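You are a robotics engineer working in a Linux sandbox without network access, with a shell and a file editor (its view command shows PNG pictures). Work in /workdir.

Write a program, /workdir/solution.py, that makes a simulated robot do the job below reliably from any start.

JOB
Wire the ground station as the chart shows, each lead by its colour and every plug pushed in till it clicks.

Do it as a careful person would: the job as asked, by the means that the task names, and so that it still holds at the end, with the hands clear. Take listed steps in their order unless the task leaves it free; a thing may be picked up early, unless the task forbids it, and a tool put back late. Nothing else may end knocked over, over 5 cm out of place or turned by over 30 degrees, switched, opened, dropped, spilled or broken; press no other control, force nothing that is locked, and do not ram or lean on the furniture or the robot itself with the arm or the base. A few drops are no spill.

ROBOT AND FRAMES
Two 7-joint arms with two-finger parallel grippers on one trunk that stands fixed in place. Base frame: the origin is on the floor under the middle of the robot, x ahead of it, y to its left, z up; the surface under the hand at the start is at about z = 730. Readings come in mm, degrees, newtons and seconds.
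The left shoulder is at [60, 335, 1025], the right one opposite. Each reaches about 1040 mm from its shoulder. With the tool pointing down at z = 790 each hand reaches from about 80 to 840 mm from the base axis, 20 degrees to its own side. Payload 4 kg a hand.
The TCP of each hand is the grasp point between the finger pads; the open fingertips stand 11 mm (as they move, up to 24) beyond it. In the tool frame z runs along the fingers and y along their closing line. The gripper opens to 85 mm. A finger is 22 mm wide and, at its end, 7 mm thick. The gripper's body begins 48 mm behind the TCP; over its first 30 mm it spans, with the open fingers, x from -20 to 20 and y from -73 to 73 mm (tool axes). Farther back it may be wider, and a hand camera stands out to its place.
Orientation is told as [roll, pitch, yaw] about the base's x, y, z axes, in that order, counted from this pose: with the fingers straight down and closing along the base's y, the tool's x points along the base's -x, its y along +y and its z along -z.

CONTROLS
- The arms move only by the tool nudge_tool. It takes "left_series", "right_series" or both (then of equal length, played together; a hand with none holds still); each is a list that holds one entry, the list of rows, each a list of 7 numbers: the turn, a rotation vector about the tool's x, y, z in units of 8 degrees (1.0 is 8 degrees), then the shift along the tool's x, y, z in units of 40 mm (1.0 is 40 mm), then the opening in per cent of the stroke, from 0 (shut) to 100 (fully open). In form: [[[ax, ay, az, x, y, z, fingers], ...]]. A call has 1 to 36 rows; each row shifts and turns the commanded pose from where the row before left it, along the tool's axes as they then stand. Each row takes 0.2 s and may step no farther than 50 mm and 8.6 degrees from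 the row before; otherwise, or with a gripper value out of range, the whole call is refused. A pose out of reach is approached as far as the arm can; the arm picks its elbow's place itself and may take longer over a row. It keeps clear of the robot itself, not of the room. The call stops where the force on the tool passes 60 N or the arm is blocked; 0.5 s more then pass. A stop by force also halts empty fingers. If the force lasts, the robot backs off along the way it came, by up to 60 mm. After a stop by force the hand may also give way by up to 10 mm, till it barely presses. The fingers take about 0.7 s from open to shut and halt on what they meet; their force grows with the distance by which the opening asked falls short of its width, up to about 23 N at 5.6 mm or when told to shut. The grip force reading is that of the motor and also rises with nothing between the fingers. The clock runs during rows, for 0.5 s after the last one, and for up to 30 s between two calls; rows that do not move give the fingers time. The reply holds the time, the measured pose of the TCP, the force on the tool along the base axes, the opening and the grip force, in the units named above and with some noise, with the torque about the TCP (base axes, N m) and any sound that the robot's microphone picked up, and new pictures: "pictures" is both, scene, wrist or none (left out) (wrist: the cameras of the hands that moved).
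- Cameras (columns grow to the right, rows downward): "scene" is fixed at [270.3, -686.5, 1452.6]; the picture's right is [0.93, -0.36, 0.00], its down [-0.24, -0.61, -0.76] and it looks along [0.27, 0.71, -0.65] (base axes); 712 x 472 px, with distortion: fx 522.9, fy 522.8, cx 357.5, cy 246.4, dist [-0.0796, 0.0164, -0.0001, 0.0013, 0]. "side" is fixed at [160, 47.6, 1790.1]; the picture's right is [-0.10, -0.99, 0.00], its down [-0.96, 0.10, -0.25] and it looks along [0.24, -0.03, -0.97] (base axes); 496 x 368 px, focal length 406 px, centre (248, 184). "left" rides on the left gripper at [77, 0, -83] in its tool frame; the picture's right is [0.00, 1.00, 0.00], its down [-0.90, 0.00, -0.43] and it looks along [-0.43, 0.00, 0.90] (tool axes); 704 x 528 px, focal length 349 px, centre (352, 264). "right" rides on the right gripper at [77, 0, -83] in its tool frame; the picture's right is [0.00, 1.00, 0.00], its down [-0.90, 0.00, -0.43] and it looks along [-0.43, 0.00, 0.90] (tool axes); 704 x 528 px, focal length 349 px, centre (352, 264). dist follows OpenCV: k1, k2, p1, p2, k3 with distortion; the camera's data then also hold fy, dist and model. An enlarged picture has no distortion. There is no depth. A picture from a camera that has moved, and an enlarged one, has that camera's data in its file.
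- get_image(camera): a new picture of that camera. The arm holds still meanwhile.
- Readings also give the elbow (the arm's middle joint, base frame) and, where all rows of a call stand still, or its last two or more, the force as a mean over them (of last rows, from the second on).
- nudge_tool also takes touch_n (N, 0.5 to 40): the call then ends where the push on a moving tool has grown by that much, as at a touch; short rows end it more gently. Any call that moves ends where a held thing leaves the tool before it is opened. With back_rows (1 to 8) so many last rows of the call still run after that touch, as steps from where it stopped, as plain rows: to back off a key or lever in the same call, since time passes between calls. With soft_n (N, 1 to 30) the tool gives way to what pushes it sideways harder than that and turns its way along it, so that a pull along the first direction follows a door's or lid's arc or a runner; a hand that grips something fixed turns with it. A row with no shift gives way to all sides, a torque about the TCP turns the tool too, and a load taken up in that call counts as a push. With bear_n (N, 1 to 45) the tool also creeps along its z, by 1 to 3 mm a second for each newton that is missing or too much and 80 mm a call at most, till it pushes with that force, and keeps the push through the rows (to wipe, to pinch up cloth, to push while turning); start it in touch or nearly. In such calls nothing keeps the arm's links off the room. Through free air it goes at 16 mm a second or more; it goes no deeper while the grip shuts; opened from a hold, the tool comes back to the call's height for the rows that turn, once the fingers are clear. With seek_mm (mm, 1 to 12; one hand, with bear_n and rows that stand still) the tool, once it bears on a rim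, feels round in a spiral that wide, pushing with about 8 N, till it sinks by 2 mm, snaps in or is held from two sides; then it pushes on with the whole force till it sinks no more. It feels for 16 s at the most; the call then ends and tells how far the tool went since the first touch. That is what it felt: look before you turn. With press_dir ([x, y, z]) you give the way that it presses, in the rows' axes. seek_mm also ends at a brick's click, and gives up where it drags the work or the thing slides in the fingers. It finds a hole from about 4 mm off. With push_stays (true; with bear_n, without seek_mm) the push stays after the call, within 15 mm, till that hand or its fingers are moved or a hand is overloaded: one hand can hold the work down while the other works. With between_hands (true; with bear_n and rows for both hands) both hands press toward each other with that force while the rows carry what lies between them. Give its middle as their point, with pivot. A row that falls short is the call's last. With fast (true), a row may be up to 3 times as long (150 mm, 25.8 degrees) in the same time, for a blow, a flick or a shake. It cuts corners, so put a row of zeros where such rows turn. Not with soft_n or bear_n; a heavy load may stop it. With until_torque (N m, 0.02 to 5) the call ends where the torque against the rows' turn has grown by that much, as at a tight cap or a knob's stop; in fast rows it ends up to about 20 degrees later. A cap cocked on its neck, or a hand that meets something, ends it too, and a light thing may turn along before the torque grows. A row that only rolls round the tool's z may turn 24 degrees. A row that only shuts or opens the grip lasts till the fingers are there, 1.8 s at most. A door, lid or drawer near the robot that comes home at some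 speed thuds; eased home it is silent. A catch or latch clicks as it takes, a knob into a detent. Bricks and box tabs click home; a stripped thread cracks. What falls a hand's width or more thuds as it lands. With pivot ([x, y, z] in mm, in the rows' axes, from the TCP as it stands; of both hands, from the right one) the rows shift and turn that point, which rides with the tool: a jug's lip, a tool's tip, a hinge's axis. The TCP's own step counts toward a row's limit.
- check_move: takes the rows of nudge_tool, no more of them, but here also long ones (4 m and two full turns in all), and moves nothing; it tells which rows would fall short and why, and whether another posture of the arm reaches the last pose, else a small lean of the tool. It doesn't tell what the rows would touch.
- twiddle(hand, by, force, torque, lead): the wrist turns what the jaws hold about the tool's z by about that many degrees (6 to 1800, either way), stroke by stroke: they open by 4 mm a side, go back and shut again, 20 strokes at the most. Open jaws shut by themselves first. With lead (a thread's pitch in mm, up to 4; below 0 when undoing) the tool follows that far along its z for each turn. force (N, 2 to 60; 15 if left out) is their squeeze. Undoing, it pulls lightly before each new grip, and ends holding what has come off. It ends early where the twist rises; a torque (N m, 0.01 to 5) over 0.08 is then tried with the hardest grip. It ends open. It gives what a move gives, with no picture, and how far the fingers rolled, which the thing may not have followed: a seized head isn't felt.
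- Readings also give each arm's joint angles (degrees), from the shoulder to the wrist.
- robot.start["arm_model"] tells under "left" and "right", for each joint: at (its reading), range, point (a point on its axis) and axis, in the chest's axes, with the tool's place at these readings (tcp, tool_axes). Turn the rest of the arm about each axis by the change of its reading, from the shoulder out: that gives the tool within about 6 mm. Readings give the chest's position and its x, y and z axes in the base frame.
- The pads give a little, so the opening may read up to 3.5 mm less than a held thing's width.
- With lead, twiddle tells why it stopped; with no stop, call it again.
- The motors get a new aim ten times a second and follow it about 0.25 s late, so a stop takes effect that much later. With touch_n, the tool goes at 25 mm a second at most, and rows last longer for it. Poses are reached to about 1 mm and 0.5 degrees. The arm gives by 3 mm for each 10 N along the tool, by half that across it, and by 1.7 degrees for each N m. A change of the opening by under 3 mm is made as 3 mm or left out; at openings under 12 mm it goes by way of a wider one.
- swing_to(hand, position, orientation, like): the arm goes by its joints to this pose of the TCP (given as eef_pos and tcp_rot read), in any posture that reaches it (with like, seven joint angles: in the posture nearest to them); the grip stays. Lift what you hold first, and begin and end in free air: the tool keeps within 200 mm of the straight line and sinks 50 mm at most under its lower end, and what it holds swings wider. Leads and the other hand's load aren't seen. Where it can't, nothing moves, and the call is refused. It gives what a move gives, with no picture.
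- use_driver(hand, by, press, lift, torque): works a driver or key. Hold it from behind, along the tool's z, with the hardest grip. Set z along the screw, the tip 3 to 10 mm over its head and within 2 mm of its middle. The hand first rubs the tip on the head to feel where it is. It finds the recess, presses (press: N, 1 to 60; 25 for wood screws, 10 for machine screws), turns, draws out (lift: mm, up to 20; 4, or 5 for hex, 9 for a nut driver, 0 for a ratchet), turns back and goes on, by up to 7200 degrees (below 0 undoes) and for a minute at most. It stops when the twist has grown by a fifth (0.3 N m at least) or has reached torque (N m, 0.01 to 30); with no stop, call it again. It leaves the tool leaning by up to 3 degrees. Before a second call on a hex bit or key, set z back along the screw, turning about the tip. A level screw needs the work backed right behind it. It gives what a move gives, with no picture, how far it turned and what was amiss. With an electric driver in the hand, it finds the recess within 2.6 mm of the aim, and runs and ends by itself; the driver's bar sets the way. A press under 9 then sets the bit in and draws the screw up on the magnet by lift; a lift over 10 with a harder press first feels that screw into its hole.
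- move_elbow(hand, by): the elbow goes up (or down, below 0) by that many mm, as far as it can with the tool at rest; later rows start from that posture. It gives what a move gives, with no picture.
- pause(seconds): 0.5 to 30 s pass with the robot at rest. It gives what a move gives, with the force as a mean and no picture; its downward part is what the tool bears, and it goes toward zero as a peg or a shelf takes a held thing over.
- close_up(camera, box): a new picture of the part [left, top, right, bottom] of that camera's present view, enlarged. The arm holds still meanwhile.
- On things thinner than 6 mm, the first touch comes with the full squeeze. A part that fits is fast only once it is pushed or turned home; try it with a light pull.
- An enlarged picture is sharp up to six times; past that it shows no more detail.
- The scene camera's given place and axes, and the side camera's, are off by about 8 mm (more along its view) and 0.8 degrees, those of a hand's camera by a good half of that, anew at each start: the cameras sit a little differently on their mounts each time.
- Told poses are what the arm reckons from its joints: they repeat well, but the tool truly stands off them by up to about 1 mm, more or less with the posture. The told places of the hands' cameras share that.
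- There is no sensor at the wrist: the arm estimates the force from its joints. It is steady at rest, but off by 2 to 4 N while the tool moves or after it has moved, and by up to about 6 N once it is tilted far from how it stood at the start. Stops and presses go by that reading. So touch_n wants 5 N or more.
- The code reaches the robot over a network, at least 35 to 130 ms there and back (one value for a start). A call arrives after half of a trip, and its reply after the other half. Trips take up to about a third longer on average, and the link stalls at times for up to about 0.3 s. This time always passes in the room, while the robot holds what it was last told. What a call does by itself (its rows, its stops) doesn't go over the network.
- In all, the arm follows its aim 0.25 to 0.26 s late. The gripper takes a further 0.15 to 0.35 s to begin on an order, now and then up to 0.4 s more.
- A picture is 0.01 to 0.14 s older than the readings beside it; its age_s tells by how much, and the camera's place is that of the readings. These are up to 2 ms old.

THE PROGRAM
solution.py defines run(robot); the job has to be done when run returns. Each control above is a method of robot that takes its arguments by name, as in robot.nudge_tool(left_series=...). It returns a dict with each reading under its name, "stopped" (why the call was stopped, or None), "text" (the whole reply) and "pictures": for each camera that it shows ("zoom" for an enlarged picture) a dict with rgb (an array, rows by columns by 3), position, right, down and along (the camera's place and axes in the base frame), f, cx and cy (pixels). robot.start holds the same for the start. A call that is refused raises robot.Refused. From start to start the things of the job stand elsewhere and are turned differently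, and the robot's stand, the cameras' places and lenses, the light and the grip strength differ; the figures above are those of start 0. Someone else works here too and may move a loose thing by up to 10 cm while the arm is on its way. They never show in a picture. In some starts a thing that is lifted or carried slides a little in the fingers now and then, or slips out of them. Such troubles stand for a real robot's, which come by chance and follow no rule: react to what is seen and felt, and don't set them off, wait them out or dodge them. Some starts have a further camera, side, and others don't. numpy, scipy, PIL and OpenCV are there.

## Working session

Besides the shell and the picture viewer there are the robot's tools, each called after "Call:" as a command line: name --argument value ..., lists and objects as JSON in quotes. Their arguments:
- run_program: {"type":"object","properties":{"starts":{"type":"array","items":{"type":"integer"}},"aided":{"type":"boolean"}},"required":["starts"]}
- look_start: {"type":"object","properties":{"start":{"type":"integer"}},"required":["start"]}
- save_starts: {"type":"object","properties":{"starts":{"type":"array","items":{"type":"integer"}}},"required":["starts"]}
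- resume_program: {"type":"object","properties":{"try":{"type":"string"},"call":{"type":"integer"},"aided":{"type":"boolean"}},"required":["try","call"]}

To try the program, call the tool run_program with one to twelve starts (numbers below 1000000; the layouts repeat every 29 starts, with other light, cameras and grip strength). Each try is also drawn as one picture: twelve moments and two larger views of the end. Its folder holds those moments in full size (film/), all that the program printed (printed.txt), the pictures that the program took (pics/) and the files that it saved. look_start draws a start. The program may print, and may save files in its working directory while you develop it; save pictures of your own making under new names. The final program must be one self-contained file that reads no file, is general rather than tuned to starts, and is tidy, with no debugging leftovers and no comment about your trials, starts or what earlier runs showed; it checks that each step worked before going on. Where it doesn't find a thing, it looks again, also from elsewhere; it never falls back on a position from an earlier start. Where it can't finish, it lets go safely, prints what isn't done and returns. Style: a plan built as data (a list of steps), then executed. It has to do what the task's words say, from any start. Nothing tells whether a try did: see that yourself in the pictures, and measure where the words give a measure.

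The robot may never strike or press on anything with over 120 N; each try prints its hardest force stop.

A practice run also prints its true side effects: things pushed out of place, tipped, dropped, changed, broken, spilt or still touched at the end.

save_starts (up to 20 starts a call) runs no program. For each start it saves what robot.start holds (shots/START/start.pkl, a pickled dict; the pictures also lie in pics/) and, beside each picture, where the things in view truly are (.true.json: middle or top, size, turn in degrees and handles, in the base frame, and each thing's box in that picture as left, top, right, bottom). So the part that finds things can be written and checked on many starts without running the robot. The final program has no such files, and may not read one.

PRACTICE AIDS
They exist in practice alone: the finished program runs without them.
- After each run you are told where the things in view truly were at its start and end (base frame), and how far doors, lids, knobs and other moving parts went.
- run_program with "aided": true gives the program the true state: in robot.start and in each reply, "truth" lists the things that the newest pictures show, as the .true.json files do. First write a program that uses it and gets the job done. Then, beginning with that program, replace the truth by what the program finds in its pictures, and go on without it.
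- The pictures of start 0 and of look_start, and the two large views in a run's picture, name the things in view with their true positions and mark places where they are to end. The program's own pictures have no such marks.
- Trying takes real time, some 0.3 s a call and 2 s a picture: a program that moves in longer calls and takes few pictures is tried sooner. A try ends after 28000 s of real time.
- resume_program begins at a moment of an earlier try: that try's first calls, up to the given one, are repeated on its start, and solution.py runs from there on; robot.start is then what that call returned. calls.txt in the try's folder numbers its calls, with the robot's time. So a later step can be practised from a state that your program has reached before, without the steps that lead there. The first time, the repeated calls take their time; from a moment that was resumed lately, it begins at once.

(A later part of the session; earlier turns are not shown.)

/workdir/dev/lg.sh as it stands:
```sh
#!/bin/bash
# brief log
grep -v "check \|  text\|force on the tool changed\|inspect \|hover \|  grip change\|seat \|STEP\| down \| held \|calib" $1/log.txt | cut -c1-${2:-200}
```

Call:
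run_program --starts '[3,14,6,1,2,4,5,9,13,17,18,24]' --aided true

```text
start 3: the program ran to its end; ended at 1148 s after 537 calls; force stops 0; side effects: none; picture: runs/013_start3/film.png
truly, at the start (base frame, mm): yellow lead middle [343.0, 146.0, 733.0]; yellow plug middle [435.0, 139.0, 736.0], turned -125.0 degrees; yellow plug middle [380.0, 61.0, 736.0], turned -125.0 degrees; red lead middle [320.0, -106.0, 733.0]; red plug middle [365.0, -28.0, 736.0], turned -62.0 degrees; red plug middle [410.0, -111.0, 736.0], turned -62.0 degrees; blue lead middle [241.0, -247.0, 734.0]; blue plug middle [309.0, -182.0, 737.0], turned -79.0 degrees; blue plug middle [327.0, -284.0, 736.0], turned -80.0 degrees; white lead middle [271.0, -55.0, 733.0]; white plug middle [414.0, 258.0, 736.0], turned -93.0 degrees; white plug middle [386.0, -371.0, 736.0], turned -92.0 degrees
truly, at the end (base frame, mm): yellow lead middle [385.0, 135.0, 762.0]; yellow plug middle [463.0, 190.0, 770.0], turned -90.0 degrees; yellow plug middle [463.0, 80.0, 770.0], turned -90.0 degrees; red lead middle [386.0, -37.0, 762.0]; red plug middle [461.0, 20.0, 770.0], turned -90.0 degrees; red plug middle [461.0, -95.0, 770.0], turned -90.0 degrees; blue lead middle [387.0, -221.0, 755.0]; blue plug middle [461.0, -155.0, 770.0], turned -90.0 degrees; blue plug middle [461.0, -290.0, 770.0], turned -90.0 degrees; white lead middle [334.0, -45.0, 739.0]; white plug middle [460.0, 250.0, 770.0], turned -89.0 degrees; white plug middle [345.0, -302.0, 736.0], turned -87.0 degrees
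Not done, no plug is home at: monitor VIDEO

start 14: the program ran to its end; ended at 511 s after 269 calls; force stops 0; side effects: none; picture: runs/013_start14/film.png
truly, at the start (base frame, mm): yellow lead middle [349.0, 156.0, 733.0]; yellow plug middle [442.0, 155.0, 736.0], turned -122.0 degrees; yellow plug middle [392.0, 74.0, 736.0], turned -122.0 degrees; red lead middle [341.0, -52.0, 733.0]; red plug middle [409.0, 8.0, 736.0], turned -80.0 degrees; red plug middle [425.0, -86.0, 736.0], turned -80.0 degrees; blue lead middle [303.0, -193.0, 733.0]; blue plug middle [387.0, -149.0, 736.0], turned -96.0 degrees; blue plug middle [376.0, -253.0, 736.0], turned -96.0 degrees; white lead middle [249.0, -28.0, 649.0]; white plug middle [339.0, 279.0, 740.0], turned -62.0 degrees; white plug middle [358.0, -323.0, 740.0], turned -111.0 degrees; wiring chart middle [793.0, -85.0, 863.0], turned -103.0 degrees
truly, at the end (base frame, mm): yellow lead middle [435.0, 135.0, 762.0]; yellow plug middle [513.0, 190.0, 770.0], turned -90.0 degrees; yellow plug middle [513.0, 80.0, 770.0], turned -89.0 degrees; red lead middle [436.0, -37.0, 762.0]; red plug middle [511.0, 20.0, 770.0], turned -90.0 degrees; red plug middle [511.0, -95.0, 770.0], turned -90.0 degrees; blue lead middle [436.0, -223.0, 761.0]; blue plug middle [511.0, -155.0, 770.0], turned -90.0 degrees; blue plug middle [511.0, -290.0, 770.0], turned -89.0 degrees; white lead middle [376.0, -70.0, 740.0]; white plug middle [510.0, 250.0, 770.0], turned -90.0 degrees; white plug middle [511.0, -360.0, 770.0], turned -90.0 degrees
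All leads are wired.

start 6: the program ran to its end; ended at 490 s after 270 calls; force stops 0; side effects: none; picture: runs/013_start6/film.png
truly, at the start (base frame, mm): yellow lead middle [446.0, 361.0, 733.0]; yellow plug middle [538.0, 366.0, 736.0], turned -118.0 degrees; yellow plug middle [494.0, 282.0, 736.0], turned -118.0 degrees; red lead middle [494.0, 79.0, 733.0]; red plug middle [528.0, 163.0, 736.0], turned -54.0 degrees; red plug middle [585.0, 86.0, 736.0], turned -54.0 degrees; blue lead middle [445.0, -107.0, 733.0]; blue plug middle [487.0, -23.0, 736.0], turned -59.0 degrees; blue plug middle [540.0, -114.0, 736.0], turned -61.0 degrees; white lead middle [356.0, 141.0, 656.0]; white plug middle [457.0, 440.0, 741.0], turned -67.0 degrees; white plug middle [463.0, -167.0, 740.0], turned -118.0 degrees
truly, at the end (base frame, mm): yellow lead middle [535.0, 285.0, 763.0]; yellow plug middle [613.0, 340.0, 770.0], turned -90.0 degrees; yellow plug middle [613.0, 230.0, 770.0], turned -90.0 degrees; red lead middle [535.0, 112.0, 764.0]; red plug middle [611.0, 170.0, 770.0], turned -90.0 degrees; red plug middle [611.0, 55.0, 770.0], turned -90.0 degrees; blue lead middle [536.0, -72.0, 761.0]; blue plug middle [611.0, -5.0, 770.0], turned -90.0 degrees; blue plug middle [611.0, -140.0, 770.0], turned -90.0 degrees; white lead middle [455.0, 97.0, 740.0]; white plug middle [610.0, 400.0, 771.0], turned -90.0 degrees; white plug middle [610.0, -210.0, 770.0], turned -90.0 degrees
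wire_next_plug: the white plug is rolled in the fingers
All leads are wired.

start 1: the program ran to its end; ended at 797 s after 388 calls; force stops 0; side effects: none; picture: runs/013_start1/film.png
truly, at the start (base frame, mm): yellow lead middle [374.0, 80.0, 733.0]; yellow plug middle [426.0, 156.0, 736.0], turned -65.0 degrees; yellow plug middle [466.0, 70.0, 736.0], turned -65.0 degrees; red lead middle [374.0, -67.0, 733.0]; red plug middle [437.0, -2.0, 736.0], turned -75.0 degrees; red plug middle [461.0, -94.0, 736.0], turned -75.0 degrees; blue lead middle [282.0, -197.0, 733.0]; blue plug middle [334.0, -122.0, 736.0], turned -69.0 degrees; blue plug middle [372.0, -203.0, 736.0], turned -59.0 degrees; white lead middle [265.0, -72.0, 708.0]; white plug middle [377.0, 259.0, 736.0], turned -74.0 degrees; white plug middle [400.0, -369.0, 736.0], turned -85.0 degrees
truly, at the end (base frame, mm): yellow lead middle [435.0, 135.0, 763.0]; yellow plug middle [513.0, 190.0, 770.0], turned -90.0 degrees; yellow plug middle [513.0, 80.0, 770.0], turned -90.0 degrees; red lead middle [436.0, -37.0, 761.0]; red plug middle [511.0, 20.0, 770.0], turned -90.0 degrees; red plug middle [511.0, -95.0, 770.0], turned -90.0 degrees; blue lead middle [438.0, -227.0, 751.0]; blue plug middle [511.0, -155.0, 770.0], turned -90.0 degrees; blue plug middle [511.0, -290.0, 769.0], turned -90.0 degrees; white lead middle [425.0, -70.0, 740.0]; white plug middle [510.0, 250.0, 770.0], turned -90.0 degrees; white plug middle [510.0, -360.0, 770.0], turned -90.0 degrees
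wire_next_plug: the right hand did not get where it was sent
All leads are wired.

start 2: the program ran to its end; ended at 418 s after 243 calls; force stops 0; side effects: none; picture: runs/013_start2/film.png
truly, at the start (base frame, mm): yellow lead middle [389.0, 238.0, 733.0]; yellow plug middle [460.0, 297.0, 736.0], turned -81.0 degrees; yellow plug middle [474.0, 203.0, 736.0], turned -82.0 degrees; red lead middle [361.0, 149.0, 733.0]; red plug middle [451.0, 161.0, 736.0], turned -113.0 degrees; red plug middle [412.0, 75.0, 736.0], turned -114.0 degrees; blue lead middle [367.0, -73.0, 733.0]; blue plug middle [459.0, -51.0, 736.0], turned -111.0 degrees; blue plug middle [422.0, -150.0, 736.0], turned -111.0 degrees; white lead middle [299.0, 35.0, 732.0]; white plug middle [446.0, 343.0, 736.0], turned -93.0 degrees; white plug middle [413.0, -286.0, 736.0], turned -93.0 degrees; wiring chart middle [832.0, 141.0, 863.0], turned -91.0 degrees
truly, at the end (base frame, mm): yellow lead middle [435.0, 235.0, 763.0]; yellow plug middle [513.0, 290.0, 770.0], turned -90.0 degrees; yellow plug middle [513.0, 180.0, 770.0], turned -90.0 degrees; red lead middle [436.0, 62.0, 763.0]; red plug middle [511.0, 120.0, 770.0], turned -90.0 degrees; red plug middle [511.0, 5.0, 770.0], turned -90.0 degrees; blue lead middle [436.0, -122.0, 759.0]; blue plug middle [511.0, -55.0, 769.0], turned -90.0 degrees; blue plug middle [511.0, -190.0, 770.0], turned -90.0 degrees; white lead middle [357.0, 40.0, 740.0]; white plug middle [510.0, 350.0, 771.0], turned -89.0 degrees; white plug middle [510.0, -260.0, 770.0], turned -89.0 degrees
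All leads are wired.

start 4: the program ran to its end; ended at 493 s after 259 calls; force stops 0; side effects: none; picture: runs/013_start4/film.png
truly, at the start (base frame, mm): yellow lead middle [427.0, 103.0, 733.0]; yellow plug middle [509.0, 146.0, 736.0], turned -93.0 degrees; yellow plug middle [504.0, 51.0, 736.0], turned -93.0 degrees; red lead middle [426.0, -38.0, 733.0]; red plug middle [513.0, -14.0, 736.0], turned -106.0 degrees; red plug middle [487.0, -105.0, 736.0], turned -106.0 degrees; blue lead middle [409.0, -170.0, 733.0]; blue plug middle [504.0, -169.0, 736.0], turned -123.0 degrees; blue plug middle [446.0, -257.0, 736.0], turned -123.0 degrees; white lead middle [321.0, 8.0, 715.0]; white plug middle [503.0, 305.0, 736.0], turned -94.0 degrees; white plug middle [413.0, -318.0, 736.0], turned -98.0 degrees; wiring chart middle [809.0, 12.0, 863.0], turned -96.0 degrees
truly, at the end (base frame, mm): yellow lead middle [485.0, 135.0, 761.0]; yellow plug middle [563.0, 190.0, 770.0], turned -90.0 degrees; yellow plug middle [563.0, 80.0, 770.0], turned -90.0 degrees; red lead middle [486.0, -37.0, 759.0]; red plug middle [560.0, 20.0, 769.0], turned -90.0 degrees; red plug middle [561.0, -95.0, 770.0], turned -90.0 degrees; blue lead middle [486.0, -222.0, 759.0]; blue plug middle [561.0, -155.0, 770.0], turned -90.0 degrees; blue plug middle [561.0, -290.0, 769.0], turned -90.0 degrees; white lead middle [408.0, -46.0, 740.0]; white plug middle [560.0, 250.0, 770.0], turned -90.0 degrees; white plug middle [561.0, -360.0, 770.0], turned -90.0 degrees
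All leads are wired.

start 5: the program ran to its end; ended at 489 s after 292 calls; force stops 0; side effects: none; picture: runs/013_start5/film.png
truly, at the start (base frame, mm): yellow lead middle [432.0, 246.0, 733.0]; yellow plug middle [524.0, 254.0, 736.0], turned -116.0 degrees; yellow plug middle [482.0, 169.0, 736.0], turned -116.0 degrees; red lead middle [383.0, 41.0, 733.0]; red plug middle [430.0, 118.0, 736.0], turned -63.0 degrees; red plug middle [473.0, 33.0, 736.0], turned -63.0 degrees; blue lead middle [440.0, -131.0, 733.0]; blue plug middle [526.0, -91.0, 736.0], turned -99.0 degrees; blue plug middle [509.0, -195.0, 736.0], turned -99.0 degrees; white lead middle [341.0, 20.0, 732.0]; white plug middle [486.0, 328.0, 736.0], turned -93.0 degrees; white plug middle [456.0, -301.0, 736.0], turned -93.0 degrees; wiring chart middle [822.0, 235.0, 863.0], turned -90.0 degrees
truly, at the end (base frame, mm): yellow lead middle [485.0, 235.0, 763.0]; yellow plug middle [563.0, 290.0, 770.0], turned -90.0 degrees; yellow plug middle [563.0, 180.0, 770.0], turned -90.0 degrees; red lead middle [486.0, 63.0, 763.0]; red plug middle [561.0, 120.0, 770.0], turned -90.0 degrees; red plug middle [561.0, 5.0, 770.0], turned -90.0 degrees; blue lead middle [486.0, -123.0, 762.0]; blue plug middle [561.0, -55.0, 770.0], turned -90.0 degrees; blue plug middle [561.0, -190.0, 770.0], turned -90.0 degrees; white lead middle [408.0, 38.0, 740.0]; white plug middle [560.0, 350.0, 770.0], turned -89.0 degrees; white plug middle [560.0, -260.0, 770.0], turned -90.0 degrees
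All leads are wired.

start 9: the program ran to its end; ended at 479 s after 271 calls; force stops 0; side effects: none; picture: runs/013_start9/film.png
truly, at the start (base frame, mm): yellow lead middle [399.0, 182.0, 733.0]; yellow plug middle [478.0, 230.0, 736.0], turned -90.0 degrees; yellow plug middle [479.0, 135.0, 736.0], turned -90.0 degrees; red lead middle [320.0, 77.0, 733.0]; red plug middle [407.0, 99.0, 736.0], turned -108.0 degrees; red plug middle [379.0, 9.0, 736.0], turned -108.0 degrees; blue lead middle [317.0, -164.0, 733.0]; blue plug middle [395.0, -110.0, 736.0], turned -89.0 degrees; blue plug middle [397.0, -215.0, 736.0], turned -89.0 degrees; white lead middle [286.0, 19.0, 732.0]; white plug middle [435.0, 326.0, 736.0], turned -93.0 degrees; white plug middle [398.0, -303.0, 736.0], turned -93.0 degrees; wiring chart middle [763.0, 19.0, 863.0], turned -93.0 degrees
truly, at the end (base frame, mm): yellow lead middle [435.0, 185.0, 762.0]; yellow plug middle [513.0, 240.0, 770.0], turned -90.0 degrees; yellow plug middle [513.0, 130.0, 770.0], turned -90.0 degrees; red lead middle [436.0, 13.0, 762.0]; red plug middle [511.0, 70.0, 771.0], turned -90.0 degrees; red plug middle [511.0, -45.0, 769.0], turned -90.0 degrees; blue lead middle [436.0, -172.0, 763.0]; blue plug middle [511.0, -105.0, 770.0], turned -90.0 degrees; blue plug middle [511.0, -240.0, 770.0], turned -90.0 degrees; white lead middle [358.0, 4.0, 740.0]; white plug middle [510.0, 300.0, 771.0], turned -90.0 degrees; white plug middle [511.0, -310.0, 770.0], turned -90.0 degrees
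All leads are wired.

start 13: the program ran to its end; ended at 467 s after 254 calls; force stops 0; side effects: none; picture: runs/013_start13/film.png
truly, at the start (base frame, mm): yellow lead middle [387.0, 121.0, 733.0]; yellow plug middle [479.0, 135.0, 736.0], turned -112.0 degrees; yellow plug middle [443.0, 47.0, 736.0], turned -112.0 degrees; red lead middle [398.0, -58.0, 733.0]; red plug middle [475.0, -10.0, 736.0], turned -90.0 degrees; red plug middle [475.0, -106.0, 736.0], turned -90.0 degrees; blue lead middle [348.0, -194.0, 733.0]; blue plug middle [435.0, -177.0, 736.0], turned -116.0 degrees; blue plug middle [407.0, -267.0, 736.0], turned -108.0 degrees; white lead middle [291.0, -123.0, 730.0]; white plug middle [363.0, 211.0, 736.0], turned -79.0 degrees; white plug middle [481.0, -408.0, 736.0], turned -79.0 degrees
truly, at the end (base frame, mm): yellow lead middle [435.0, 85.0, 762.0]; yellow plug middle [513.0, 140.0, 770.0], turned -90.0 degrees; yellow plug middle [513.0, 30.0, 770.0], turned -90.0 degrees; red lead middle [436.0, -87.0, 762.0]; red plug middle [511.0, -30.0, 770.0], turned -90.0 degrees; red plug middle [511.0, -145.0, 770.0], turned -90.0 degrees; blue lead middle [436.0, -273.0, 761.0]; blue plug middle [511.0, -205.0, 770.0], turned -90.0 degrees; blue plug middle [511.0, -340.0, 770.0], turned -90.0 degrees; white lead middle [357.0, -111.0, 740.0]; white plug middle [510.0, 200.0, 771.0], turned -90.0 degrees; white plug middle [511.0, -410.0, 770.0], turned -90.0 degrees
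All leads are wired.

start 17: the program ran to its end; ended at 453 s after 257 calls; force stops 0; side effects: none; picture: runs/013_start17/film.png
truly, at the start (base frame, mm): yellow lead middle [399.0, 269.0, 733.0]; yellow plug middle [486.0, 302.0, 736.0], turned -100.0 degrees; yellow plug middle [469.0, 209.0, 736.0], turned -100.0 degrees; red lead middle [411.0, 23.0, 733.0]; red plug middle [480.0, 82.0, 736.0], turned -81.0 degrees; red plug middle [495.0, -12.0, 736.0], turned -81.0 degrees; blue lead middle [329.0, -134.0, 734.0]; blue plug middle [398.0, -69.0, 736.0], turned -80.0 degrees; blue plug middle [416.0, -173.0, 736.0], turned -81.0 degrees; white lead middle [309.0, 37.0, 708.0]; white plug middle [379.0, 376.0, 736.0], turned -71.0 degrees; white plug middle [490.0, -243.0, 736.0], turned -80.0 degrees
truly, at the end (base frame, mm): yellow lead middle [485.0, 235.0, 762.0]; yellow plug middle [563.0, 290.0, 770.0], turned -90.0 degrees; yellow plug middle [563.0, 180.0, 770.0], turned -90.0 degrees; red lead middle [486.0, 63.0, 762.0]; red plug middle [561.0, 120.0, 770.0], turned -90.0 degrees; red plug middle [561.0, 5.0, 770.0], turned -90.0 degrees; blue lead middle [487.0, -121.0, 757.0]; blue plug middle [561.0, -55.0, 770.0], turned -90.0 degrees; blue plug middle [561.0, -190.0, 770.0], turned -90.0 degrees; white lead middle [450.0, 39.0, 743.0]; white plug middle [560.0, 350.0, 770.0], turned -90.0 degrees; white plug middle [561.0, -260.0, 770.0], turned -90.0 degrees
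All leads are wired.

start 18: the program ran to its end; ended at 419 s after 239 calls; force stops 0; side effects: none; picture: runs/013_start18/film.png
truly, at the start (base frame, mm): yellow lead middle [420.0, 186.0, 733.0]; yellow plug middle [507.0, 217.0, 736.0], turned -101.0 degrees; yellow plug middle [489.0, 124.0, 736.0], turned -101.0 degrees; red lead middle [473.0, 17.0, 733.0]; red plug middle [557.0, 51.0, 736.0], turned -100.0 degrees; red plug middle [540.0, -43.0, 736.0], turned -100.0 degrees; blue lead middle [494.0, -157.0, 733.0]; blue plug middle [580.0, -117.0, 736.0], turned -99.0 degrees; blue plug middle [563.0, -221.0, 736.0], turned -99.0 degrees; white lead middle [367.0, 66.0, 707.0]; white plug middle [535.0, 372.0, 736.0], turned -86.0 degrees; white plug middle [473.0, -254.0, 736.0], turned -98.0 degrees
truly, at the end (base frame, mm): yellow lead middle [535.0, 185.0, 762.0]; yellow plug middle [613.0, 240.0, 770.0], turned -90.0 degrees; yellow plug middle [613.0, 130.0, 770.0], turned -90.0 degrees; red lead middle [536.0, 12.0, 761.0]; red plug middle [611.0, 70.0, 770.0], turned -90.0 degrees; red plug middle [611.0, -45.0, 770.0], turned -90.0 degrees; blue lead middle [536.0, -173.0, 760.0]; blue plug middle [611.0, -105.0, 770.0], turned -90.0 degrees; blue plug middle [611.0, -240.0, 769.0], turned -90.0 degrees; white lead middle [461.0, 8.0, 739.0]; white plug middle [610.0, 300.0, 770.0], turned -90.0 degrees; white plug middle [610.0, -310.0, 770.0], turned -90.0 degrees
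All leads are wired.

start 24: the program ran to its end; ended at 550 s after 297 calls; force stops 0; side effects: none; picture: runs/013_start24/film.png
truly, at the start (base frame, mm): yellow lead middle [476.0, 54.0, 733.0]; yellow plug middle [540.0, 121.0, 736.0], turned -74.0 degrees; yellow plug middle [565.0, 30.0, 736.0], turned -74.0 degrees; red lead middle [457.0, 29.0, 734.0]; red plug middle [538.0, 70.0, 736.0], turned -94.0 degrees; red plug middle [528.0, -24.0, 736.0], turned -93.0 degrees; blue lead middle [418.0, -133.0, 733.0]; blue plug middle [507.0, -101.0, 736.0], turned -104.0 degrees; blue plug middle [481.0, -203.0, 736.0], turned -104.0 degrees; white lead middle [364.0, -58.0, 696.0]; white plug middle [514.0, 255.0, 736.0], turned -72.0 degrees; white plug middle [484.0, -370.0, 736.0], turned -100.0 degrees
truly, at the end (base frame, mm): yellow lead middle [535.0, 85.0, 763.0]; yellow plug middle [613.0, 140.0, 770.0], turned -90.0 degrees; yellow plug middle [613.0, 30.0, 770.0], turned -90.0 degrees; red lead middle [536.0, -87.0, 763.0]; red plug middle [611.0, -30.0, 770.0], turned -90.0 degrees; red plug middle [611.0, -145.0, 770.0], turned -90.0 degrees; blue lead middle [536.0, -272.0, 761.0]; blue plug middle [611.0, -205.0, 770.0], turned -90.0 degrees; blue plug middle [611.0, -340.0, 770.0], turned -90.0 degrees; white lead middle [457.0, -99.0, 740.0]; white plug middle [610.0, 200.0, 770.0], turned -90.0 degrees; white plug middle [611.0, -410.0, 770.0], turned -90.0 degrees
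wire_next_plug: the white plug sits badly in the fingers
All leads are wired.
```

```bash
cd /workdir; grep -n "VIDEO" runs/013_start3/log.txt | head -3; awk '/-> monitor VIDEO/{f=1} f' runs/013_start3/log.txt | grep -v "  text\|seat\|inspect" | cut -c1-330 | head -50
```

```text
7:[ 24    34] ends [('y', ' AV IN', -1, {}), ('y', 'AV OUT', 0, {}), ('r', 'r 12 V', -1, {}), ('r', ' OUT A', 0, {}), ('b', ' OUT B', 19, {'w': 213}), ('b', 'r 12 V', 20, {'w': 105}), ('w', 'SCREEN', 5, {}), ('w', ' VIDEO', 25, {'b': 324})] -> recorder AV IN
24:[ 50    83] ends [('y', 'AV OUT', -8, {}), ('r', 'r 12 V', -1, {}), ('r', ' OUT A', 0, {}), ('b', ' OUT B', 20, {'w': 214}), ('b', 'r 12 V', 20, {'w': 106}), ('w', 'SCREEN', 5, {}), ('w', ' VIDEO', 25, {'b': 321})] -> receiver AV OUT
52:[ 95   157] ends [('r', 'r 12 V', -1, {}), ('r', ' OUT A', 0, {}), ('b', ' OUT B', 19, {'w': 213}), ('b', 'r 12 V', 20, {'w': 107}), ('w', 'SCREEN', 5, {}), ('w', ' VIDEO', 25, {'b': 323})] -> receiver 12 V
[187   310] ends [('b', ' OUT B', 19, {'w': 213}), ('b', 'r 12 V', 20, {'w': 106}), ('w', ' VIDEO', 17, {'b': 324})] -> monitor VIDEO
[189   317] places [(0.0, 18.0, 0.0, 34.0, 0.0, 0.0), (1.8, 15.0, 0.0, 34.0, 0.0, 0.0)]
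[191   323] check left left hand would fall short: row 3, 4, 5, 6, 7, 8, 9, 10, 11, 12 (row 3: the arm would meet the other arm; short by 116.0 mm and 4.0 degrees; another posture of the arm reaches the last pose)
[192   323] check left left hand would fall short: row 3, 4, 5, 6, 7, 8, 9, 10, 11, 12 (row 3: the arm would meet the robot's body; short by 242.0 mm and 10.0 degrees; another posture of the arm reaches the last pose)
[193   323] check left left hand would fall short: row 4, 5, 6, 7, 8, 9, 10, 11, 12 (row 4: the arm would meet the other arm; short by 163.0 mm and 0.0 degrees; another posture of the arm reaches the last pose)
[194   323] check left left hand would fall short: row 4, 5, 6, 7, 8 (row 4: the arm would meet the other arm; short by 126.0 mm and 0.0 degrees; another posture of the arm reaches the last pose)
[195   323] check right every row is in reach
[195   323] move right lean 0.00 yaw -2.05 cost 0.91 open 34 [ -80. -595.    6.]
[198   335] hover white [ -89.6 -621.8    7.3] [-0.1 -1.1 -2.1] score 0.00 share 1.00 err [-1.2 -1.4  1.8] -0 tilt 90
[200   339] down [0.4 0.3 0.5] 20.80 40.50
[209   355] ends [('b', ' OUT B', 19, {'w': 215}), ('b', 'r 12 V', 20, {'w': 104}), ('w', ' VIDEO', 17, {'b': 324})] -> battery OUT B
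[211   363] places [(0.0, 18.0, 0.0, 26.0, 0.0, 0.0), (1.8, 15.0, 0.0, 26.0, 0.0, 0.0)]
[213   370] check left every row is in reach
[213   370] move left lean -25.00 yaw 10.86 cost 4.26 open 26 None
[216   377] hover blue [-165.6 -431.3    7.5] [ 1.2  2.8 10.9] score 0.00 share 1.00 err [0.2 0.  1.1] -0 tilt 88
[218   382] down [ 0.8 -0.1  0.3] 12.80 40.40
[220   392] held blue [ -38.  -405.    26.1] [-0.1 -0.2  0.4] score 0.00 share 0.78 err [ 0.8 -0.6  0.7] 0 tilt 91
[220   392]   grip change [ 0.6 -0.1 -0. ] [-0.2 -0.3  0.2] socket [ 0.  -0.3  0.2]
[224   397]   reply stopped in row 7 (left hand): the force on the tool changed by as much as was asked; the commanded pose now li 
[224   397] touch [ 7.  -0.6 -0.3] [-2.1  1.6  1.2]
[225   399]   reply  snap
[225   399] press 20 [-0.9 -0.3 -0.3] [-13.9   4.1   0.3]
[226   400] WIRED battery OUT B True
[230   409] gap battery OUT B -0.75 [461.0, -155.0, 770.0]
[230   409] STEP wire_next_plug
[236   415] ends [('b', 'r 12 V', 12, {'w': 103}), ('w', ' VIDEO', 17, {'b': 308})] -> monitor 12 V
[238   422] places [(0.0, 18.0, 0.0, 26.0, 0.0, 0.0), (1.8, 15.0, 0.0, 26.0, 0.0, 0.0)]
[240   428] check left every row is in reach
[240   428] move left lean -30.00 yaw -55.48 cost 14.76 open 26 None
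[243   435] hover blue [-135.  -550.6    6.8] [ -0.1   0.6 -56.2] score 0.00 share 0.78 err [-0.1 -1.3  1.4] -1 tilt 90
[245   439] down [-0.1  0.7 -0.5] 12.80 41.20
[247   448] held blue [ -38.7 -540.3   25.9] [-0.1 -0.5  0.1] score 0.00 share 0.62 err [ 0.2 -0.9  1.4] 0 tilt 91
[247   448]   grip change [-1.  -0.4  0.4] [ 0.1 -0.5  0.1] socket [0.  0.1 0.1]
[251   453]   reply stopped in row 8 (left hand): the force on the tool changed by as much as was asked; the commanded pose now li 
[251   453] touch [ 7.3  0.4 -0.5] [-0.6  0.1  1.2]
[252   455]   reply  snap
[252   455] press 20 [-0.4  0.5 -0.9] [-14.9   5.5   3.7]
[254   458] WIRED monitor 12 V True
[258   468] gap monitor 12 V -1.00 [461.0, -290.0, 770.0]
[258   468] STEP wire_next_plug
[264   475] ends [('w', ' VIDEO', -3, {'b': 360})] -> monitor VIDEO
[266   481] places [(0.0, 18.0, 0.0, 34.0, 0.0, 0.0), (1.8, 15.0, 0.0, 34.0, 0.0, 0.0)]
[267   481] check right every row is in reach
[267   481] move right lean 0.00 yaw 11.04 cost 2.16 open 34 [-105. -595.    6.]
[270   501] hover white [ -77.5 -598.6    7.2] [ 0.2  0.7 11.1] score 0.00 share 1.00 err [-1.1 -1.3  1.8] 0 tilt 90
[272   505] down [ 0.3 -0.1 -0.6] 20.80 40.80
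[281   521] ends [('w', ' VIDEO', -3, {'b': 362})] -> monitor VIDEO
[283   527] places [(0.0, 18.0, 0.0, 34.0, 0.0, 0.0), (1.8, 15.0, 0.0, 34.0, 0.0, 0.0)]
[285   533] check left left hand would fall short: row 4, 5, 6, 7, 8, 9, 10, 11, 12 (row 4: the arm would meet the other arm; short by 117.0 mm and 0.0 degrees; another posture of the arm reaches the last pose)
[286   533] check left left hand would fall short: row 3, 4, 5, 6, 7, 8, 9, 10, 11, 12 (row 3: the arm would meet the robot's body; short by 225.0 mm and 9.0 degrees; another posture of the arm reaches the last pose)
```

```bash
cd /workdir; dev/lg.sh runs/013_start1 170 | grep -v "touch\|press 20\|snap\|gap "
```

```text
[ 18    14] frame [524.2 249.5 730.2] -0.13
[ 24    23] ends [('y', ' AV IN', -1, {}), ('y', 'AV OUT', 0, {}), ('r', 'r 12 V', 0, {}), ('r', ' OUT A', 0, {}), ('b', ' OUT B', 21, {'w': 162}), ('b', 'r 12 V', 19, {'
[ 26    33] places [(0.0, 18.0, 0.0, 26.0, 0.0, 0.0), (1.8, 15.0, 0.0, 26.0, 0.0, 0.0)]
[ 27    33] move left lean -25.00 yaw 25.01 cost -1.25 open 26 None
[ 48    69] WIRED recorder AV IN True
[ 58    82] ends [('y', 'AV OUT', -8, {}), ('r', 'r 12 V', 0, {}), ('r', ' OUT A', 0, {}), ('b', ' OUT B', 21, {'w': 161}), ('b', 'r 12 V', 19, {'w': 157}), ('w', 'SCREEN
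[ 60    91] places [(0.0, 18.0, 0.0, 26.0, 0.0, 0.0), (1.8, 15.0, 0.0, 26.0, 0.0, 0.0)]
[ 61    91] move left lean -25.00 yaw -19.33 cost -1.25 open 26 None
[ 74   115] WIRED receiver AV OUT True
[ 84   127] ends [('r', 'r 12 V', 0, {}), ('r', ' OUT A', 0, {}), ('b', ' OUT B', 21, {'w': 158}), ('b', 'r 12 V', 19, {'w': 156}), ('w', 'SCREEN', 5, {}), ('w', ' VIDEO'
[ 86   136] places [(0.0, 18.0, 0.0, 26.0, 0.0, 0.0), (1.8, 15.0, 0.0, 26.0, 0.0, 0.0)]
[ 88   143] move left lean -25.00 yaw 14.76 cost -0.17 open 26 None
[101   168] WIRED receiver 12 V True
[111   181] ends [('r', ' OUT A', -8, {}), ('b', ' OUT B', 21, {'w': 162}), ('b', 'r 12 V', 19, {'w': 158}), ('w', 'SCREEN', 5, {}), ('w', ' VIDEO', 25, {'b': 360})] -> b
[113   190] places [(0.0, 18.0, 0.0, 26.0, 0.0, 0.0), (1.8, 15.0, 0.0, 26.0, 0.0, 0.0)]
[114   190] move right lean -25.00 yaw -18.41 cost -1.25 open 26 None
[127   215] WIRED battery OUT A True
[137   227] ends [('b', ' OUT B', 21, {'w': 164}), ('b', 'r 12 V', 19, {'w': 154}), ('w', 'SCREEN', 5, {}), ('w', ' VIDEO', 25, {'b': 360})] -> recorder SCREEN
[139   233] places [(0.0, 18.0, 0.0, 34.0, 0.0, 0.0), (1.8, 15.0, 0.0, 34.0, 0.0, 0.0)]
[141   239] move right lean -25.00 yaw 16.47 cost 6.30 open 34 None
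[154   267] press 24 [-0.4 -0.9 -1.2] [-23.6  -9.3   2.7]
[156   270] WIRED recorder SCREEN True
[166   286] ends [('b', ' OUT B', 21, {'w': 163}), ('b', 'r 12 V', 19, {'w': 155}), ('w', ' VIDEO', 17, {'b': 299})] -> monitor VIDEO
[168   293] places [(0.0, 18.0, 0.0, 34.0, 0.0, 0.0), (1.8, 15.0, 0.0, 34.0, 0.0, 0.0)]
[169   293] move right lean 0.00 yaw 4.96 cost 18.76 open 34 [ -60. -430.    6.]
[183   354] ends [('b', ' OUT B', 30, {'w': 213}), ('b', 'r 12 V', 28, {'w': 106}), ('w', ' VIDEO', 17, {'b': 341})] -> monitor 12 V
[185   362] places [(0.0, 18.0, 0.0, 26.0, 0.0, 0.0), (1.8, 15.0, 0.0, 26.0, 0.0, 0.0)]
[187   368] move left lean -30.00 yaw 30.57 cost 13.91 open 26 None
[200   400] press 24 [-1.2  1.1 -0.9] [-23.1   9.7   3.2]
[202   402] WIRED monitor 12 V True
[212   418] ends [('b', ' OUT B', 21, {'w': 150}), ('w', ' VIDEO', 203, {'b': 141})] -> battery OUT B
[214   425] places [(0.0, 18.0, 0.0, 26.0, 0.0, 0.0), (1.8, 15.0, 0.0, 26.0, 0.0, 0.0)]
[215   425] move right lean -25.00 yaw 84.96 cost 0.41 open 26 None
[228   455] WIRED battery OUT B True
[238   467] ends [('w', ' VIDEO', 97, {'b': 139})] -> monitor VIDEO
[240   484] move right lean -8.00 yaw -14.97 cost 91.63 open 22 [-103.4   37.6    0. ]
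[244   491] pinch at [-0.4 -0.6 -1.8]
[247   494] pinched 2.50
[248   499] pulled 2.50 [-102.    37.1   -0.3]
[256   509] ends [('w', ' VIDEO', 97, {'r': 433, 'b': 83})] -> monitor VIDEO
[258   518] move right lean 8.00 yaw 42.50 cost 31.61 open 22 [-103.4  -37.6    0. ]
[262   525] pinch at [ 0.1 -0.4 -1.5]
[265   529] pinched 2.80
[266   534] pulled 2.80 [-103.6  -37.6    0.5]
[274   544] ends [('w', ' VIDEO', -3, {'r': 479, 'b': 381})] -> monitor VIDEO
[276   550] places [(0.0, 18.0, 0.0, 34.0, 0.0, 0.0), (1.8, 15.0, 0.0, 34.0, 0.0, 0.0)]
[277   550] move right lean 0.00 yaw 39.89 cost 38.35 open 34 [ -60. -430.    6.]
[291   609] ends [('w', ' VIDEO', 22, {})] -> monitor VIDEO
[293   615] places [(24.0, 18.0, 0.0, 34.0, 4.0, 0.0), (25.8, 15.0, 0.0, 34.0, 4.0, 0.0)]
[294   615] move right lean 0.00 yaw 55.00 cost 48.93 open 22 [ -75.  -129.9    0. ]
[298   653] pinch at [-0.2 -0.2 -1.4]
[301   656] pinched 8.70
[302   659] pulled 8.70 [-27.8 -49.8   0.8]
[310   670] ends [('w', ' VIDEO', -3, {'y': 666, 'r': 452, 'b': 359})] -> monitor VIDEO
[312   676] places [(6.0, 15.0, -2.5, 33.0, 0.0, 0.0), (7.1, 12.0, -2.5, 33.0, 0.0, 0.0)]
[313   676] move right lean -30.00 yaw 56.85 cost 21.22 open 33 None
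[322   700] PRINT wire_next_plug: the right hand did not get where it was sent
[328   705] ends [('w', ' VIDEO', -3, {'r': 467, 'b': 371})] -> monitor VIDEO
[330   710] places [(0.0, 18.0, 0.0, 34.0, 0.0, 0.0), (1.8, 15.0, 0.0, 34.0, 0.0, 0.0)]
[331   710] move right lean -28.00 yaw 13.12 cost 22.70 open 34 None
[344   735] WIRED monitor VIDEO True
[361   756] move right lean -25.00 yaw 0.00 cost -1.25 open 26 None
[367   765] regrip 13.30
[368   768] push [2.1 0.4 0.3] [-28.2  -4.2   2.7] 12.70
[388   796] PRINT All leads are wired.
[388   796] cpu 231.02
```

```bash
cd /workdir; awk '/-> monitor VIDEO/{f=1} f' runs/012_start28/log.txt | grep "check\|move\|WIRED\|PRINT" | cut -c1-250 | head -20; echo; awk '/-> monitor VIDEO/{f=1} f' runs/013_start14/log.txt | grep "check\|move\|WIRED\|PRINT" | cut -c1-250 | head -20;  echo; awk '/-> monitor VIDEO/{f=1} f' runs/013_start3/log.txt | grep "check\|move\|WIRED\|PRINT" | cut -c1-220 | sed -n '14,45p'; sed -n '/^\[313/,/^\[323/p' runs/013_start1/log.txt | cut -c1-250
```

```text
[184   311] check left every row is in reach
[184   311] move left lean -35.00 yaw 0.01 cost 21.19 open 34 None
[199   342] WIRED monitor VIDEO True
[212   363] check left every row is in reach
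[212   363] move left lean -16.00 yaw 3.93 cost 2.10 open 34 None
[225   389] WIRED recorder SCREEN True
[229   395] STEP check_socket recorder SCREEN
[229   395] STEP check_socket recorder AV IN
[231   397] STEP check_socket receiver AV OUT
[233   399] STEP check_socket receiver 12 V
[235   400] STEP check_socket battery OUT A
[237   405] STEP check_socket battery OUT B
[239   406] STEP check_socket monitor 12 V
[241   408] STEP check_socket monitor VIDEO
[243   410] STEP check_socket recorder SCREEN
[243   410] STEP check_socket recorder AV IN
[243   410] STEP check_socket receiver AV OUT
[243   410] STEP check_socket receiver 12 V
[243   410] STEP check_socket battery OUT A
[243   410] STEP check_socket battery OUT B

[195   345] check right every row is in reach
[195   345] move right lean 0.00 yaw -21.11 cost 15.09 open 34 [ -45. -715.    6.]
[212   409] check left every row is in reach
[212   409] move left lean -25.00 yaw 51.94 cost 2.49 open 34 None
[224   440] WIRED recorder SCREEN True
[237   458] check right every row is in reach
[237   458] move right lean -28.00 yaw -26.13 cost 13.76 open 34 None
[250   486] WIRED monitor VIDEO True
[254   493] STEP check_socket recorder SCREEN
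[256   496] STEP check_socket recorder AV IN
[258   498] STEP check_socket receiver AV OUT
[260   499] STEP check_socket receiver 12 V
[262   501] STEP check_socket battery OUT A
[264   505] STEP check_socket battery OUT B
[266   507] STEP check_socket monitor 12 V
[268   508] STEP check_socket monitor VIDEO
[268   508] STEP check_socket recorder SCREEN
[268   508] STEP check_socket recorder AV IN
[268   508] STEP check_socket receiver AV OUT
[268   508] STEP check_socket receiver 12 V

[267   481] move right lean 0.00 yaw 11.04 cost 2.16 open 34 [-105. -595.    6.]
[285   533] check left left hand would fall short: row 4, 5, 6, 7, 8, 9, 10, 11, 12 (row 4: the arm would meet the other arm; short by 117.0 mm and 0.0 degrees; another posture of the arm reaches the last pose)
[286   533] check left left hand would fall short: row 3, 4, 5, 6, 7, 8, 9, 10, 11, 12 (row 3: the arm would meet the robot's body; short by 225.0 mm and 9.0 degrees; another posture of the arm reaches the last pose)
[287   533] check left left hand would fall short: row 3, 4, 5, 6, 7, 8, 9, 10, 11, 12 (row 3: the arm would meet the robot's body; short by 241.0 mm and 10.0 degrees; another posture of the arm reaches the last pose)
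[288   533] check right every row is in reach
[288   533] move right lean 0.00 yaw 1.73 cost 2.62 open 34 [ -80. -580.    6.]
[305   576] check right every row is in reach
[305   576] move right lean 0.00 yaw 11.70 cost 2.78 open 34 [-105. -580.    6.]
[323   630] check left left hand would fall short: row 4, 5, 6, 7, 8, 9, 10, 11 (row 4: the arm would meet the other arm; short by 103.0 mm and 0.0 degrees; another posture of the arm reaches the last pose)
[324   630] check left left hand would fall short: row 3, 4, 5, 6, 7, 8, 9, 10, 11, 12 (row 3: the arm would meet the other arm; short by 113.0 mm and 4.0 degrees; another posture of the arm reaches the last pose)
[325   630] check left left hand would fall short: row 3, 4, 5, 6, 7, 8, 9, 10, 11, 12 (row 3: the arm would meet the robot's body; short by 249.0 mm and 11.0 degrees; another posture of the arm reaches the last pose)
[326   630] check right every row is in reach
[326   630] move right lean 0.00 yaw 4.04 cost 3.44 open 34 [-130. -595.    6.]
[344   680] check left left hand would fall short: row 4, 5, 6, 7, 8, 9, 10, 11, 12 (row 4: the arm would meet the other arm; short by 123.0 mm and 0.0 degrees; another posture of the arm reaches the last pose)
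[345   680] check left left hand would fall short: row 3, 4, 5, 6, 7, 8, 9, 10, 11, 12 (row 3: the arm would meet the robot's body; short by 239.0 mm and 8.0 degrees; another posture of the arm reaches the last pose)
[346   680] check left left hand would fall short: row 3, 4, 5, 6, 7, 8, 9, 10, 11, 12 (row 3: the arm would meet the robot's body; short by 239.0 mm and 10.0 degrees; another posture of the arm reaches the last pose)
[347   680] check left left hand would fall short: row 3, 4, 5, 6, 7, 8, 9, 10, 11, 12 (row 3: the arm would meet the robot's body; short by 239.0 mm and 8.0 degrees; another posture of the arm reaches the last pose)
[348   680] check right every row is in reach
[348   680] move right lean 0.00 yaw -0.34 cost 5.05 open 34 [-130. -565.    6.]
[366   732] check left left hand would fall short: row 4, 5, 6, 7, 8, 9, 10, 11, 12 (row 4: the arm would meet the other arm; short by 107.0 mm and 0.0 degrees; another posture of the arm reaches the last pose)
[367   732] check left left hand would fall short: row 3, 4, 5, 6, 7, 8, 9, 10, 11, 12 (row 3: the arm would meet the robot's body; short by 208.0 mm and 8.0 degrees; another posture of the arm reaches the last pose)
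[368   732] check left left hand would fall short: row 3, 4, 5, 6, 7, 8, 9, 10, 11, 12 (row 3: the arm would meet the robot's body; short by 224.0 mm and 10.0 degrees; another posture of the arm reaches the last pose)
[369   732] check left left hand would fall short: row 3, 4, 5, 6, 7, 8, 9, 10, 11, 12 (row 3: the arm would meet the robot's body; short by 206.0 mm and 8.0 degrees; another posture of the arm reaches the last pose)
[370   732] check right every row is in reach
[370   732] move right lean 0.00 yaw 1.64 cost 7.38 open 34 [ -80. -595.    6.]
[388   785] check left left hand would fall short: row 3, 4, 5, 6, 7, 8, 9, 10, 11, 12 (row 3: the arm would meet the other arm; short by 6.0 mm and 0.0 degrees; another posture of the arm reaches the last pose)
[389   785] check left left hand would fall short: row 3, 4, 5, 6, 7, 8, 9, 10, 11, 12 (row 3: the arm would meet the other arm; short by 105.0 mm and 4.0 degrees; another posture of the arm reaches the last pose)
[390   785] check left left hand would fall short: row 4, 5, 6, 7 (row 4: the arm would meet the other arm; short by 131.0 mm and 0.0 degrees; another posture of the arm reaches the last pose)
[391   785] check left left hand would fall short: row 3, 4, 5, 6, 7, 8, 9, 10, 11, 12 (row 3: the arm would meet the other arm; short by 8.0 mm and 0.0 degrees; another posture of the arm reaches the last pose)
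[392   785] check left left hand would fall short: row 3, 4, 5, 6, 7, 8, 9, 10, 11, 12 (row 3: the arm would meet the robot's body; short by 251.0 mm and 11.0 degrees; another posture of the arm reaches the last pose)
[393   785] check right every row is in reach
[393   785] move right lean 0.00 yaw 3.72 cost 5.38 open 34 [-130. -580.    6.]
[313   676] check right every row is in reach
[313   676] move right lean -30.00 yaw 56.85 cost 21.22 open 33 None
[316   684] hover white [ -91.9 -488.     9.3] [ 0.1  6.8 56.8] score 0.00 share 1.00 err [-2.1 -0.7  1.6] -0 tilt 82
[318   688] down [ 0.2 -0.2 -0.2] 21.10 31.80
[319   695]   text ['right hand out of reach, approached as far as the arm can: row 11 (row 11: joint 4 at its end (1 is at the shoulder); short by 14.0 mm and 7.0 degrees)']
[322   700]   text ['right hand out of reach, approached as far as the arm can: row 1 (row 1: joint 4 at its end (1 is at the shoulder); short by 23.0 mm and 0.0 degrees)']
[322   700] PRINT wire_next_plug: the right hand did not get where it was sent
[322   700] STEP wire_next_plug
[328   705] ends [('w', ' VIDEO', -3, {'r': 467, 'b': 371})] -> monitor VIDEO
[330   710] inspect white [ -46.1 -579.5    7.3] [-0.   0.6 13.1] score 1.00 share 1.00 err [-2.7 -0.1  1.5] -0 tilt 90
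[330   710] places [(0.0, 18.0, 0.0, 34.0, 0.0, 0.0), (1.8, 15.0, 0.0, 34.0, 0.0, 0.0)]
[331   710] check right every row is in reach
[331   710] move right lean -28.00 yaw 13.12 cost 22.70 open 34 None
[334   717] hover white [ -45.8 -579.4    7.8] [ 0.2 -1.1 13.2] score 0.00 share 1.00 err [-2.4  0.1  2. ] 0 tilt 90
[336   721] down [ 0.4 -0.9 -0.1] 20.80 31.30
[338   727] held white [ -38.7 -610.3   27.9] [-0.4  0.4 -0.2] score 0.00 share 0.58 err [-3.4  0.3  2.1] 1 tilt 89
[338   727]   grip change [-1.3 -0.2  0.3] [-0.2  0.5  0.1] socket [0.  0.6 0.9]
[342   732]   reply stopped in row 6 (right hand): the force on the tool changed by as much as was asked; the commanded pose now l 
[342   732] touch [ 7.  -0.1 -0.1] [ 2.6  1.  -0.8]
[343   733]   reply  snap
[343   733] press 20 [ 0.8 -0.3 -1. ] [-13.7  -1.2   1.4]
[344   735] WIRED monitor VIDEO True
[348   742] seat monitor VIDEO 22.22 [ 4.3  4.3  4.3  4.3  4.2  4.2  4.2  4.3  4.3  4.4  6.2  6.9  7.5  8.2 20.5 21.5 22.  22.3 22.1 22.3 22.3 22.1 24.1 23.5]
[348   742] gap monitor VIDEO -0.25 [510.0, -360.0, 770.0]
[348   742] STEP check_socket recorder SCREEN
[350   744] seat recorder SCREEN 22.04 [ 4.3  4.3  4.3  4.3  4.3  4.3  4.2  4.3  4.3  4.4  6.2  6.9  7.6  8.1 20.6 21.5 21.8 21.9 22.  22.1 22.  22.1 23.4 23.4]
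[350   744] gap recorder SCREEN -0.25 [510.0, 250.0, 770.0]
[350   744] STEP check_socket recorder AV IN
[352   746] seat recorder AV IN 13.99 [ 4.   4.   4.   4.1  4.1  4.   4.1  4.1  4.1  4.1  5.8  6.4  7.1  7.8 11.7 13.1 13.5 14.  14.2 14.2 14.5 14.6 14.  13.8]
[352   746] gap recorder AV IN -1.00 [513.0, 190.0, 770.0]
[352   746] STEP check_socket receiver AV OUT
[354   748] seat receiver AV OUT 14.04 [ 4.   4.1  4.1  4.1  4.1  4.1  4.1  4.1  4.1  4.2  5.8  6.3  7.   7.6 10.5 13.  13.4 14.  14.2 14.1 14.4 14.5 14.3 14.2]
[354   748] gap receiver AV OUT -1.50 [513.0, 80.0, 770.0]
[354   748] STEP check_socket receiver 12 V
[356   750] seat receiver 12 V 13.54 [ 4.   3.9  4.   4.   4.   4.   4.   4.   4.1  4.1  5.6  6.3  6.9  7.6  9.7 12.8 13.1 13.6 13.7 13.6 13.9 13.8 13.5 13.5]
[356   750] gap receiver 12 V -1.50 [511.0, 20.0, 770.0]
[356   750] STEP check_socket battery OUT A
[358   754] seat battery OUT A 13.79 [ 4.   4.   4.   4.   4.   4.   4.   4.   4.   4.5  6.1  6.7  7.3  8.  12.4 13.  13.6 14.  14.  14.2 15.  13.9 13.5 13.5]
[358   754] gap battery OUT A -0.50 [511.0, -95.0, 770.0]
[358   754] STEP check_socket battery OUT B
[360   756] seat battery OUT B 13.43 [ 4.1  4.   4.1  4.   4.1  4.1  4.1  4.   4.   5.8  6.5  7.2  7.8 11.1 12.7 13.3 13.6 13.9 13.8 13.7 13.6 13.3 13.3 13.3]
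[360   756] gap battery OUT B 0.75 [509.0, -156.0, 770.0]
[361   756] check right every row is in reach
[361   756] move right lean -25.00 yaw 0.00 cost -1.25 open 26 None
[367   765] regrip 13.30
[368   768] push [2.1 0.4 0.3] [-28.2  -4.2   2.7] 12.70
[373   776] seat battery OUT B 13.34 [ 4.1  4.   4.   4.   4.   4.   4.   4.   4.   4.   5.8  6.4  7.1  7.7 11.6 12.8 13.2 13.4 13.8 13.4 13.6 13.8 13.2 13.2]
[373   776] gap battery OUT B -1.00 [511.0, -155.0, 770.0]
[373   776] STEP check_socket monitor 12 V
[375   778] seat monitor 12 V 13.52 [ 4.   4.   4.   4.   4.1  4.1  4.1  4.1  4.1  4.2  5.9  6.6  7.2  7.8 11.4 12.6 13.2 13.4 13.8 13.6 13.7 14.3 13.6 13.5]
[375   778] gap monitor 12 V -1.00 [511.0, -290.0, 769.0]
[375   778] STEP check_socket monitor VIDEO
[377   780] seat monitor VIDEO 22.04 [ 4.3  4.2  4.3  4.3  4.3  4.3  4.2  4.3  4.3  4.4  6.3  6.9  7.5  8.1 20.4 21.5 21.8 22.  21.9 22.2 22.  21.9 23.9 23.5]
[377   780] gap monitor VIDEO -0.50 [510.0, -360.0, 770.0]
[377   780] STEP check_socket recorder SCREEN
[379   783] seat recorder SCREEN 22.07 [ 4.3  4.3  4.3  4.3  4.3  4.3  4.3  4.3  4.3  4.3  6.2  6.9  7.5  8.1 20.3 21.6 21.9 22.  22.2 22.3 21.9 22.4 23.4 23.4]
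[379   783] gap recorder SCREEN -0.50 [510.0, 250.0, 770.0]
[379   783] STEP check_socket recorder AV IN
[381   785] seat recorder AV IN 13.97 [ 4.   4.   4.   4.   4.   4.1  4.1  4.1  4.1  4.1  5.9  6.5  7.1  7.9 11.9 13.1 13.5 14.  14.2 14.2 14.3 14.6 13.9 13.8]
[381   785] gap recorder AV IN -1.00 [513.0, 190.0, 770.0]
[381   785] STEP check_socket receiver AV OUT
[383   786] seat receiver AV OUT 13.94 [ 4.   4.   4.1  4.1  4.1  4.1  4.1  4.1  4.2  4.2  5.7  6.3  7.   7.6 10.3 13.1 13.4 14.  14.  14.2 14.5 14.7 14.  13.9]
[383   786] gap receiver AV OUT -1.50 [513.0, 80.0, 770.0]
[383   786] STEP check_socket receiver 12 V
[385   788] seat receiver 12 V 13.45 [ 3.9  4.   4.   4.   4.   4.   4.   4.   4.1  4.1  5.7  6.3  6.9  7.6  9.8 12.8 13.1 13.5 13.7 13.5 13.8 13.7 13.4 13.4]
[385   788] gap receiver 12 V -1.50 [511.0, 20.0, 770.0]
[385   788] STEP check_socket battery OUT A
[387   792] seat battery OUT A 13.79 [ 4.   4.   4.   4.   4.   4.   4.   4.1  4.2  4.6  6.   6.7  7.4  8.  12.5 13.  13.6 14.  13.8 14.2 14.7 13.9 13.7 13.6]
[387   792] gap battery OUT A -0.50 [511.0, -95.0, 770.0]
[387   792] STEP check_socket battery OUT B
[387   792] STEP check_socket monitor 12 V
[387   792] STEP check_socket monitor VIDEO
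[387   792] STEP park
[388   796] PRINT All leads are wired.
[388   796] cpu 231.02
```

```bash
cd /workdir; python3 dev/gm.py runs/013_start1; cat dev/gm.py
```

```text
import cv2, numpy as np, glob, sys
fs=sorted(glob.glob(sys.argv[1]+'/*ground*.jpg'))
if len(sys.argv)>2: fs=fs[int(sys.argv[2]):int(sys.argv[3])]
ims=[]
for f in fs:
    im=cv2.imread(f)[:220]; cv2.putText(im,f.split('/')[-1][5:-4],(4,210),0,0.6,(0,255,255),1); ims.append(cv2.resize(im,None,fx=.75,fy=.75,interpolation=cv2.INTER_AREA))
if len(ims)%2: ims.append(ims[0]*0)
cv2.imwrite('/tmp/m.png',np.vstack([np.hstack(ims[i:i+2]) for i in range(0,len(ims),2)]))
```

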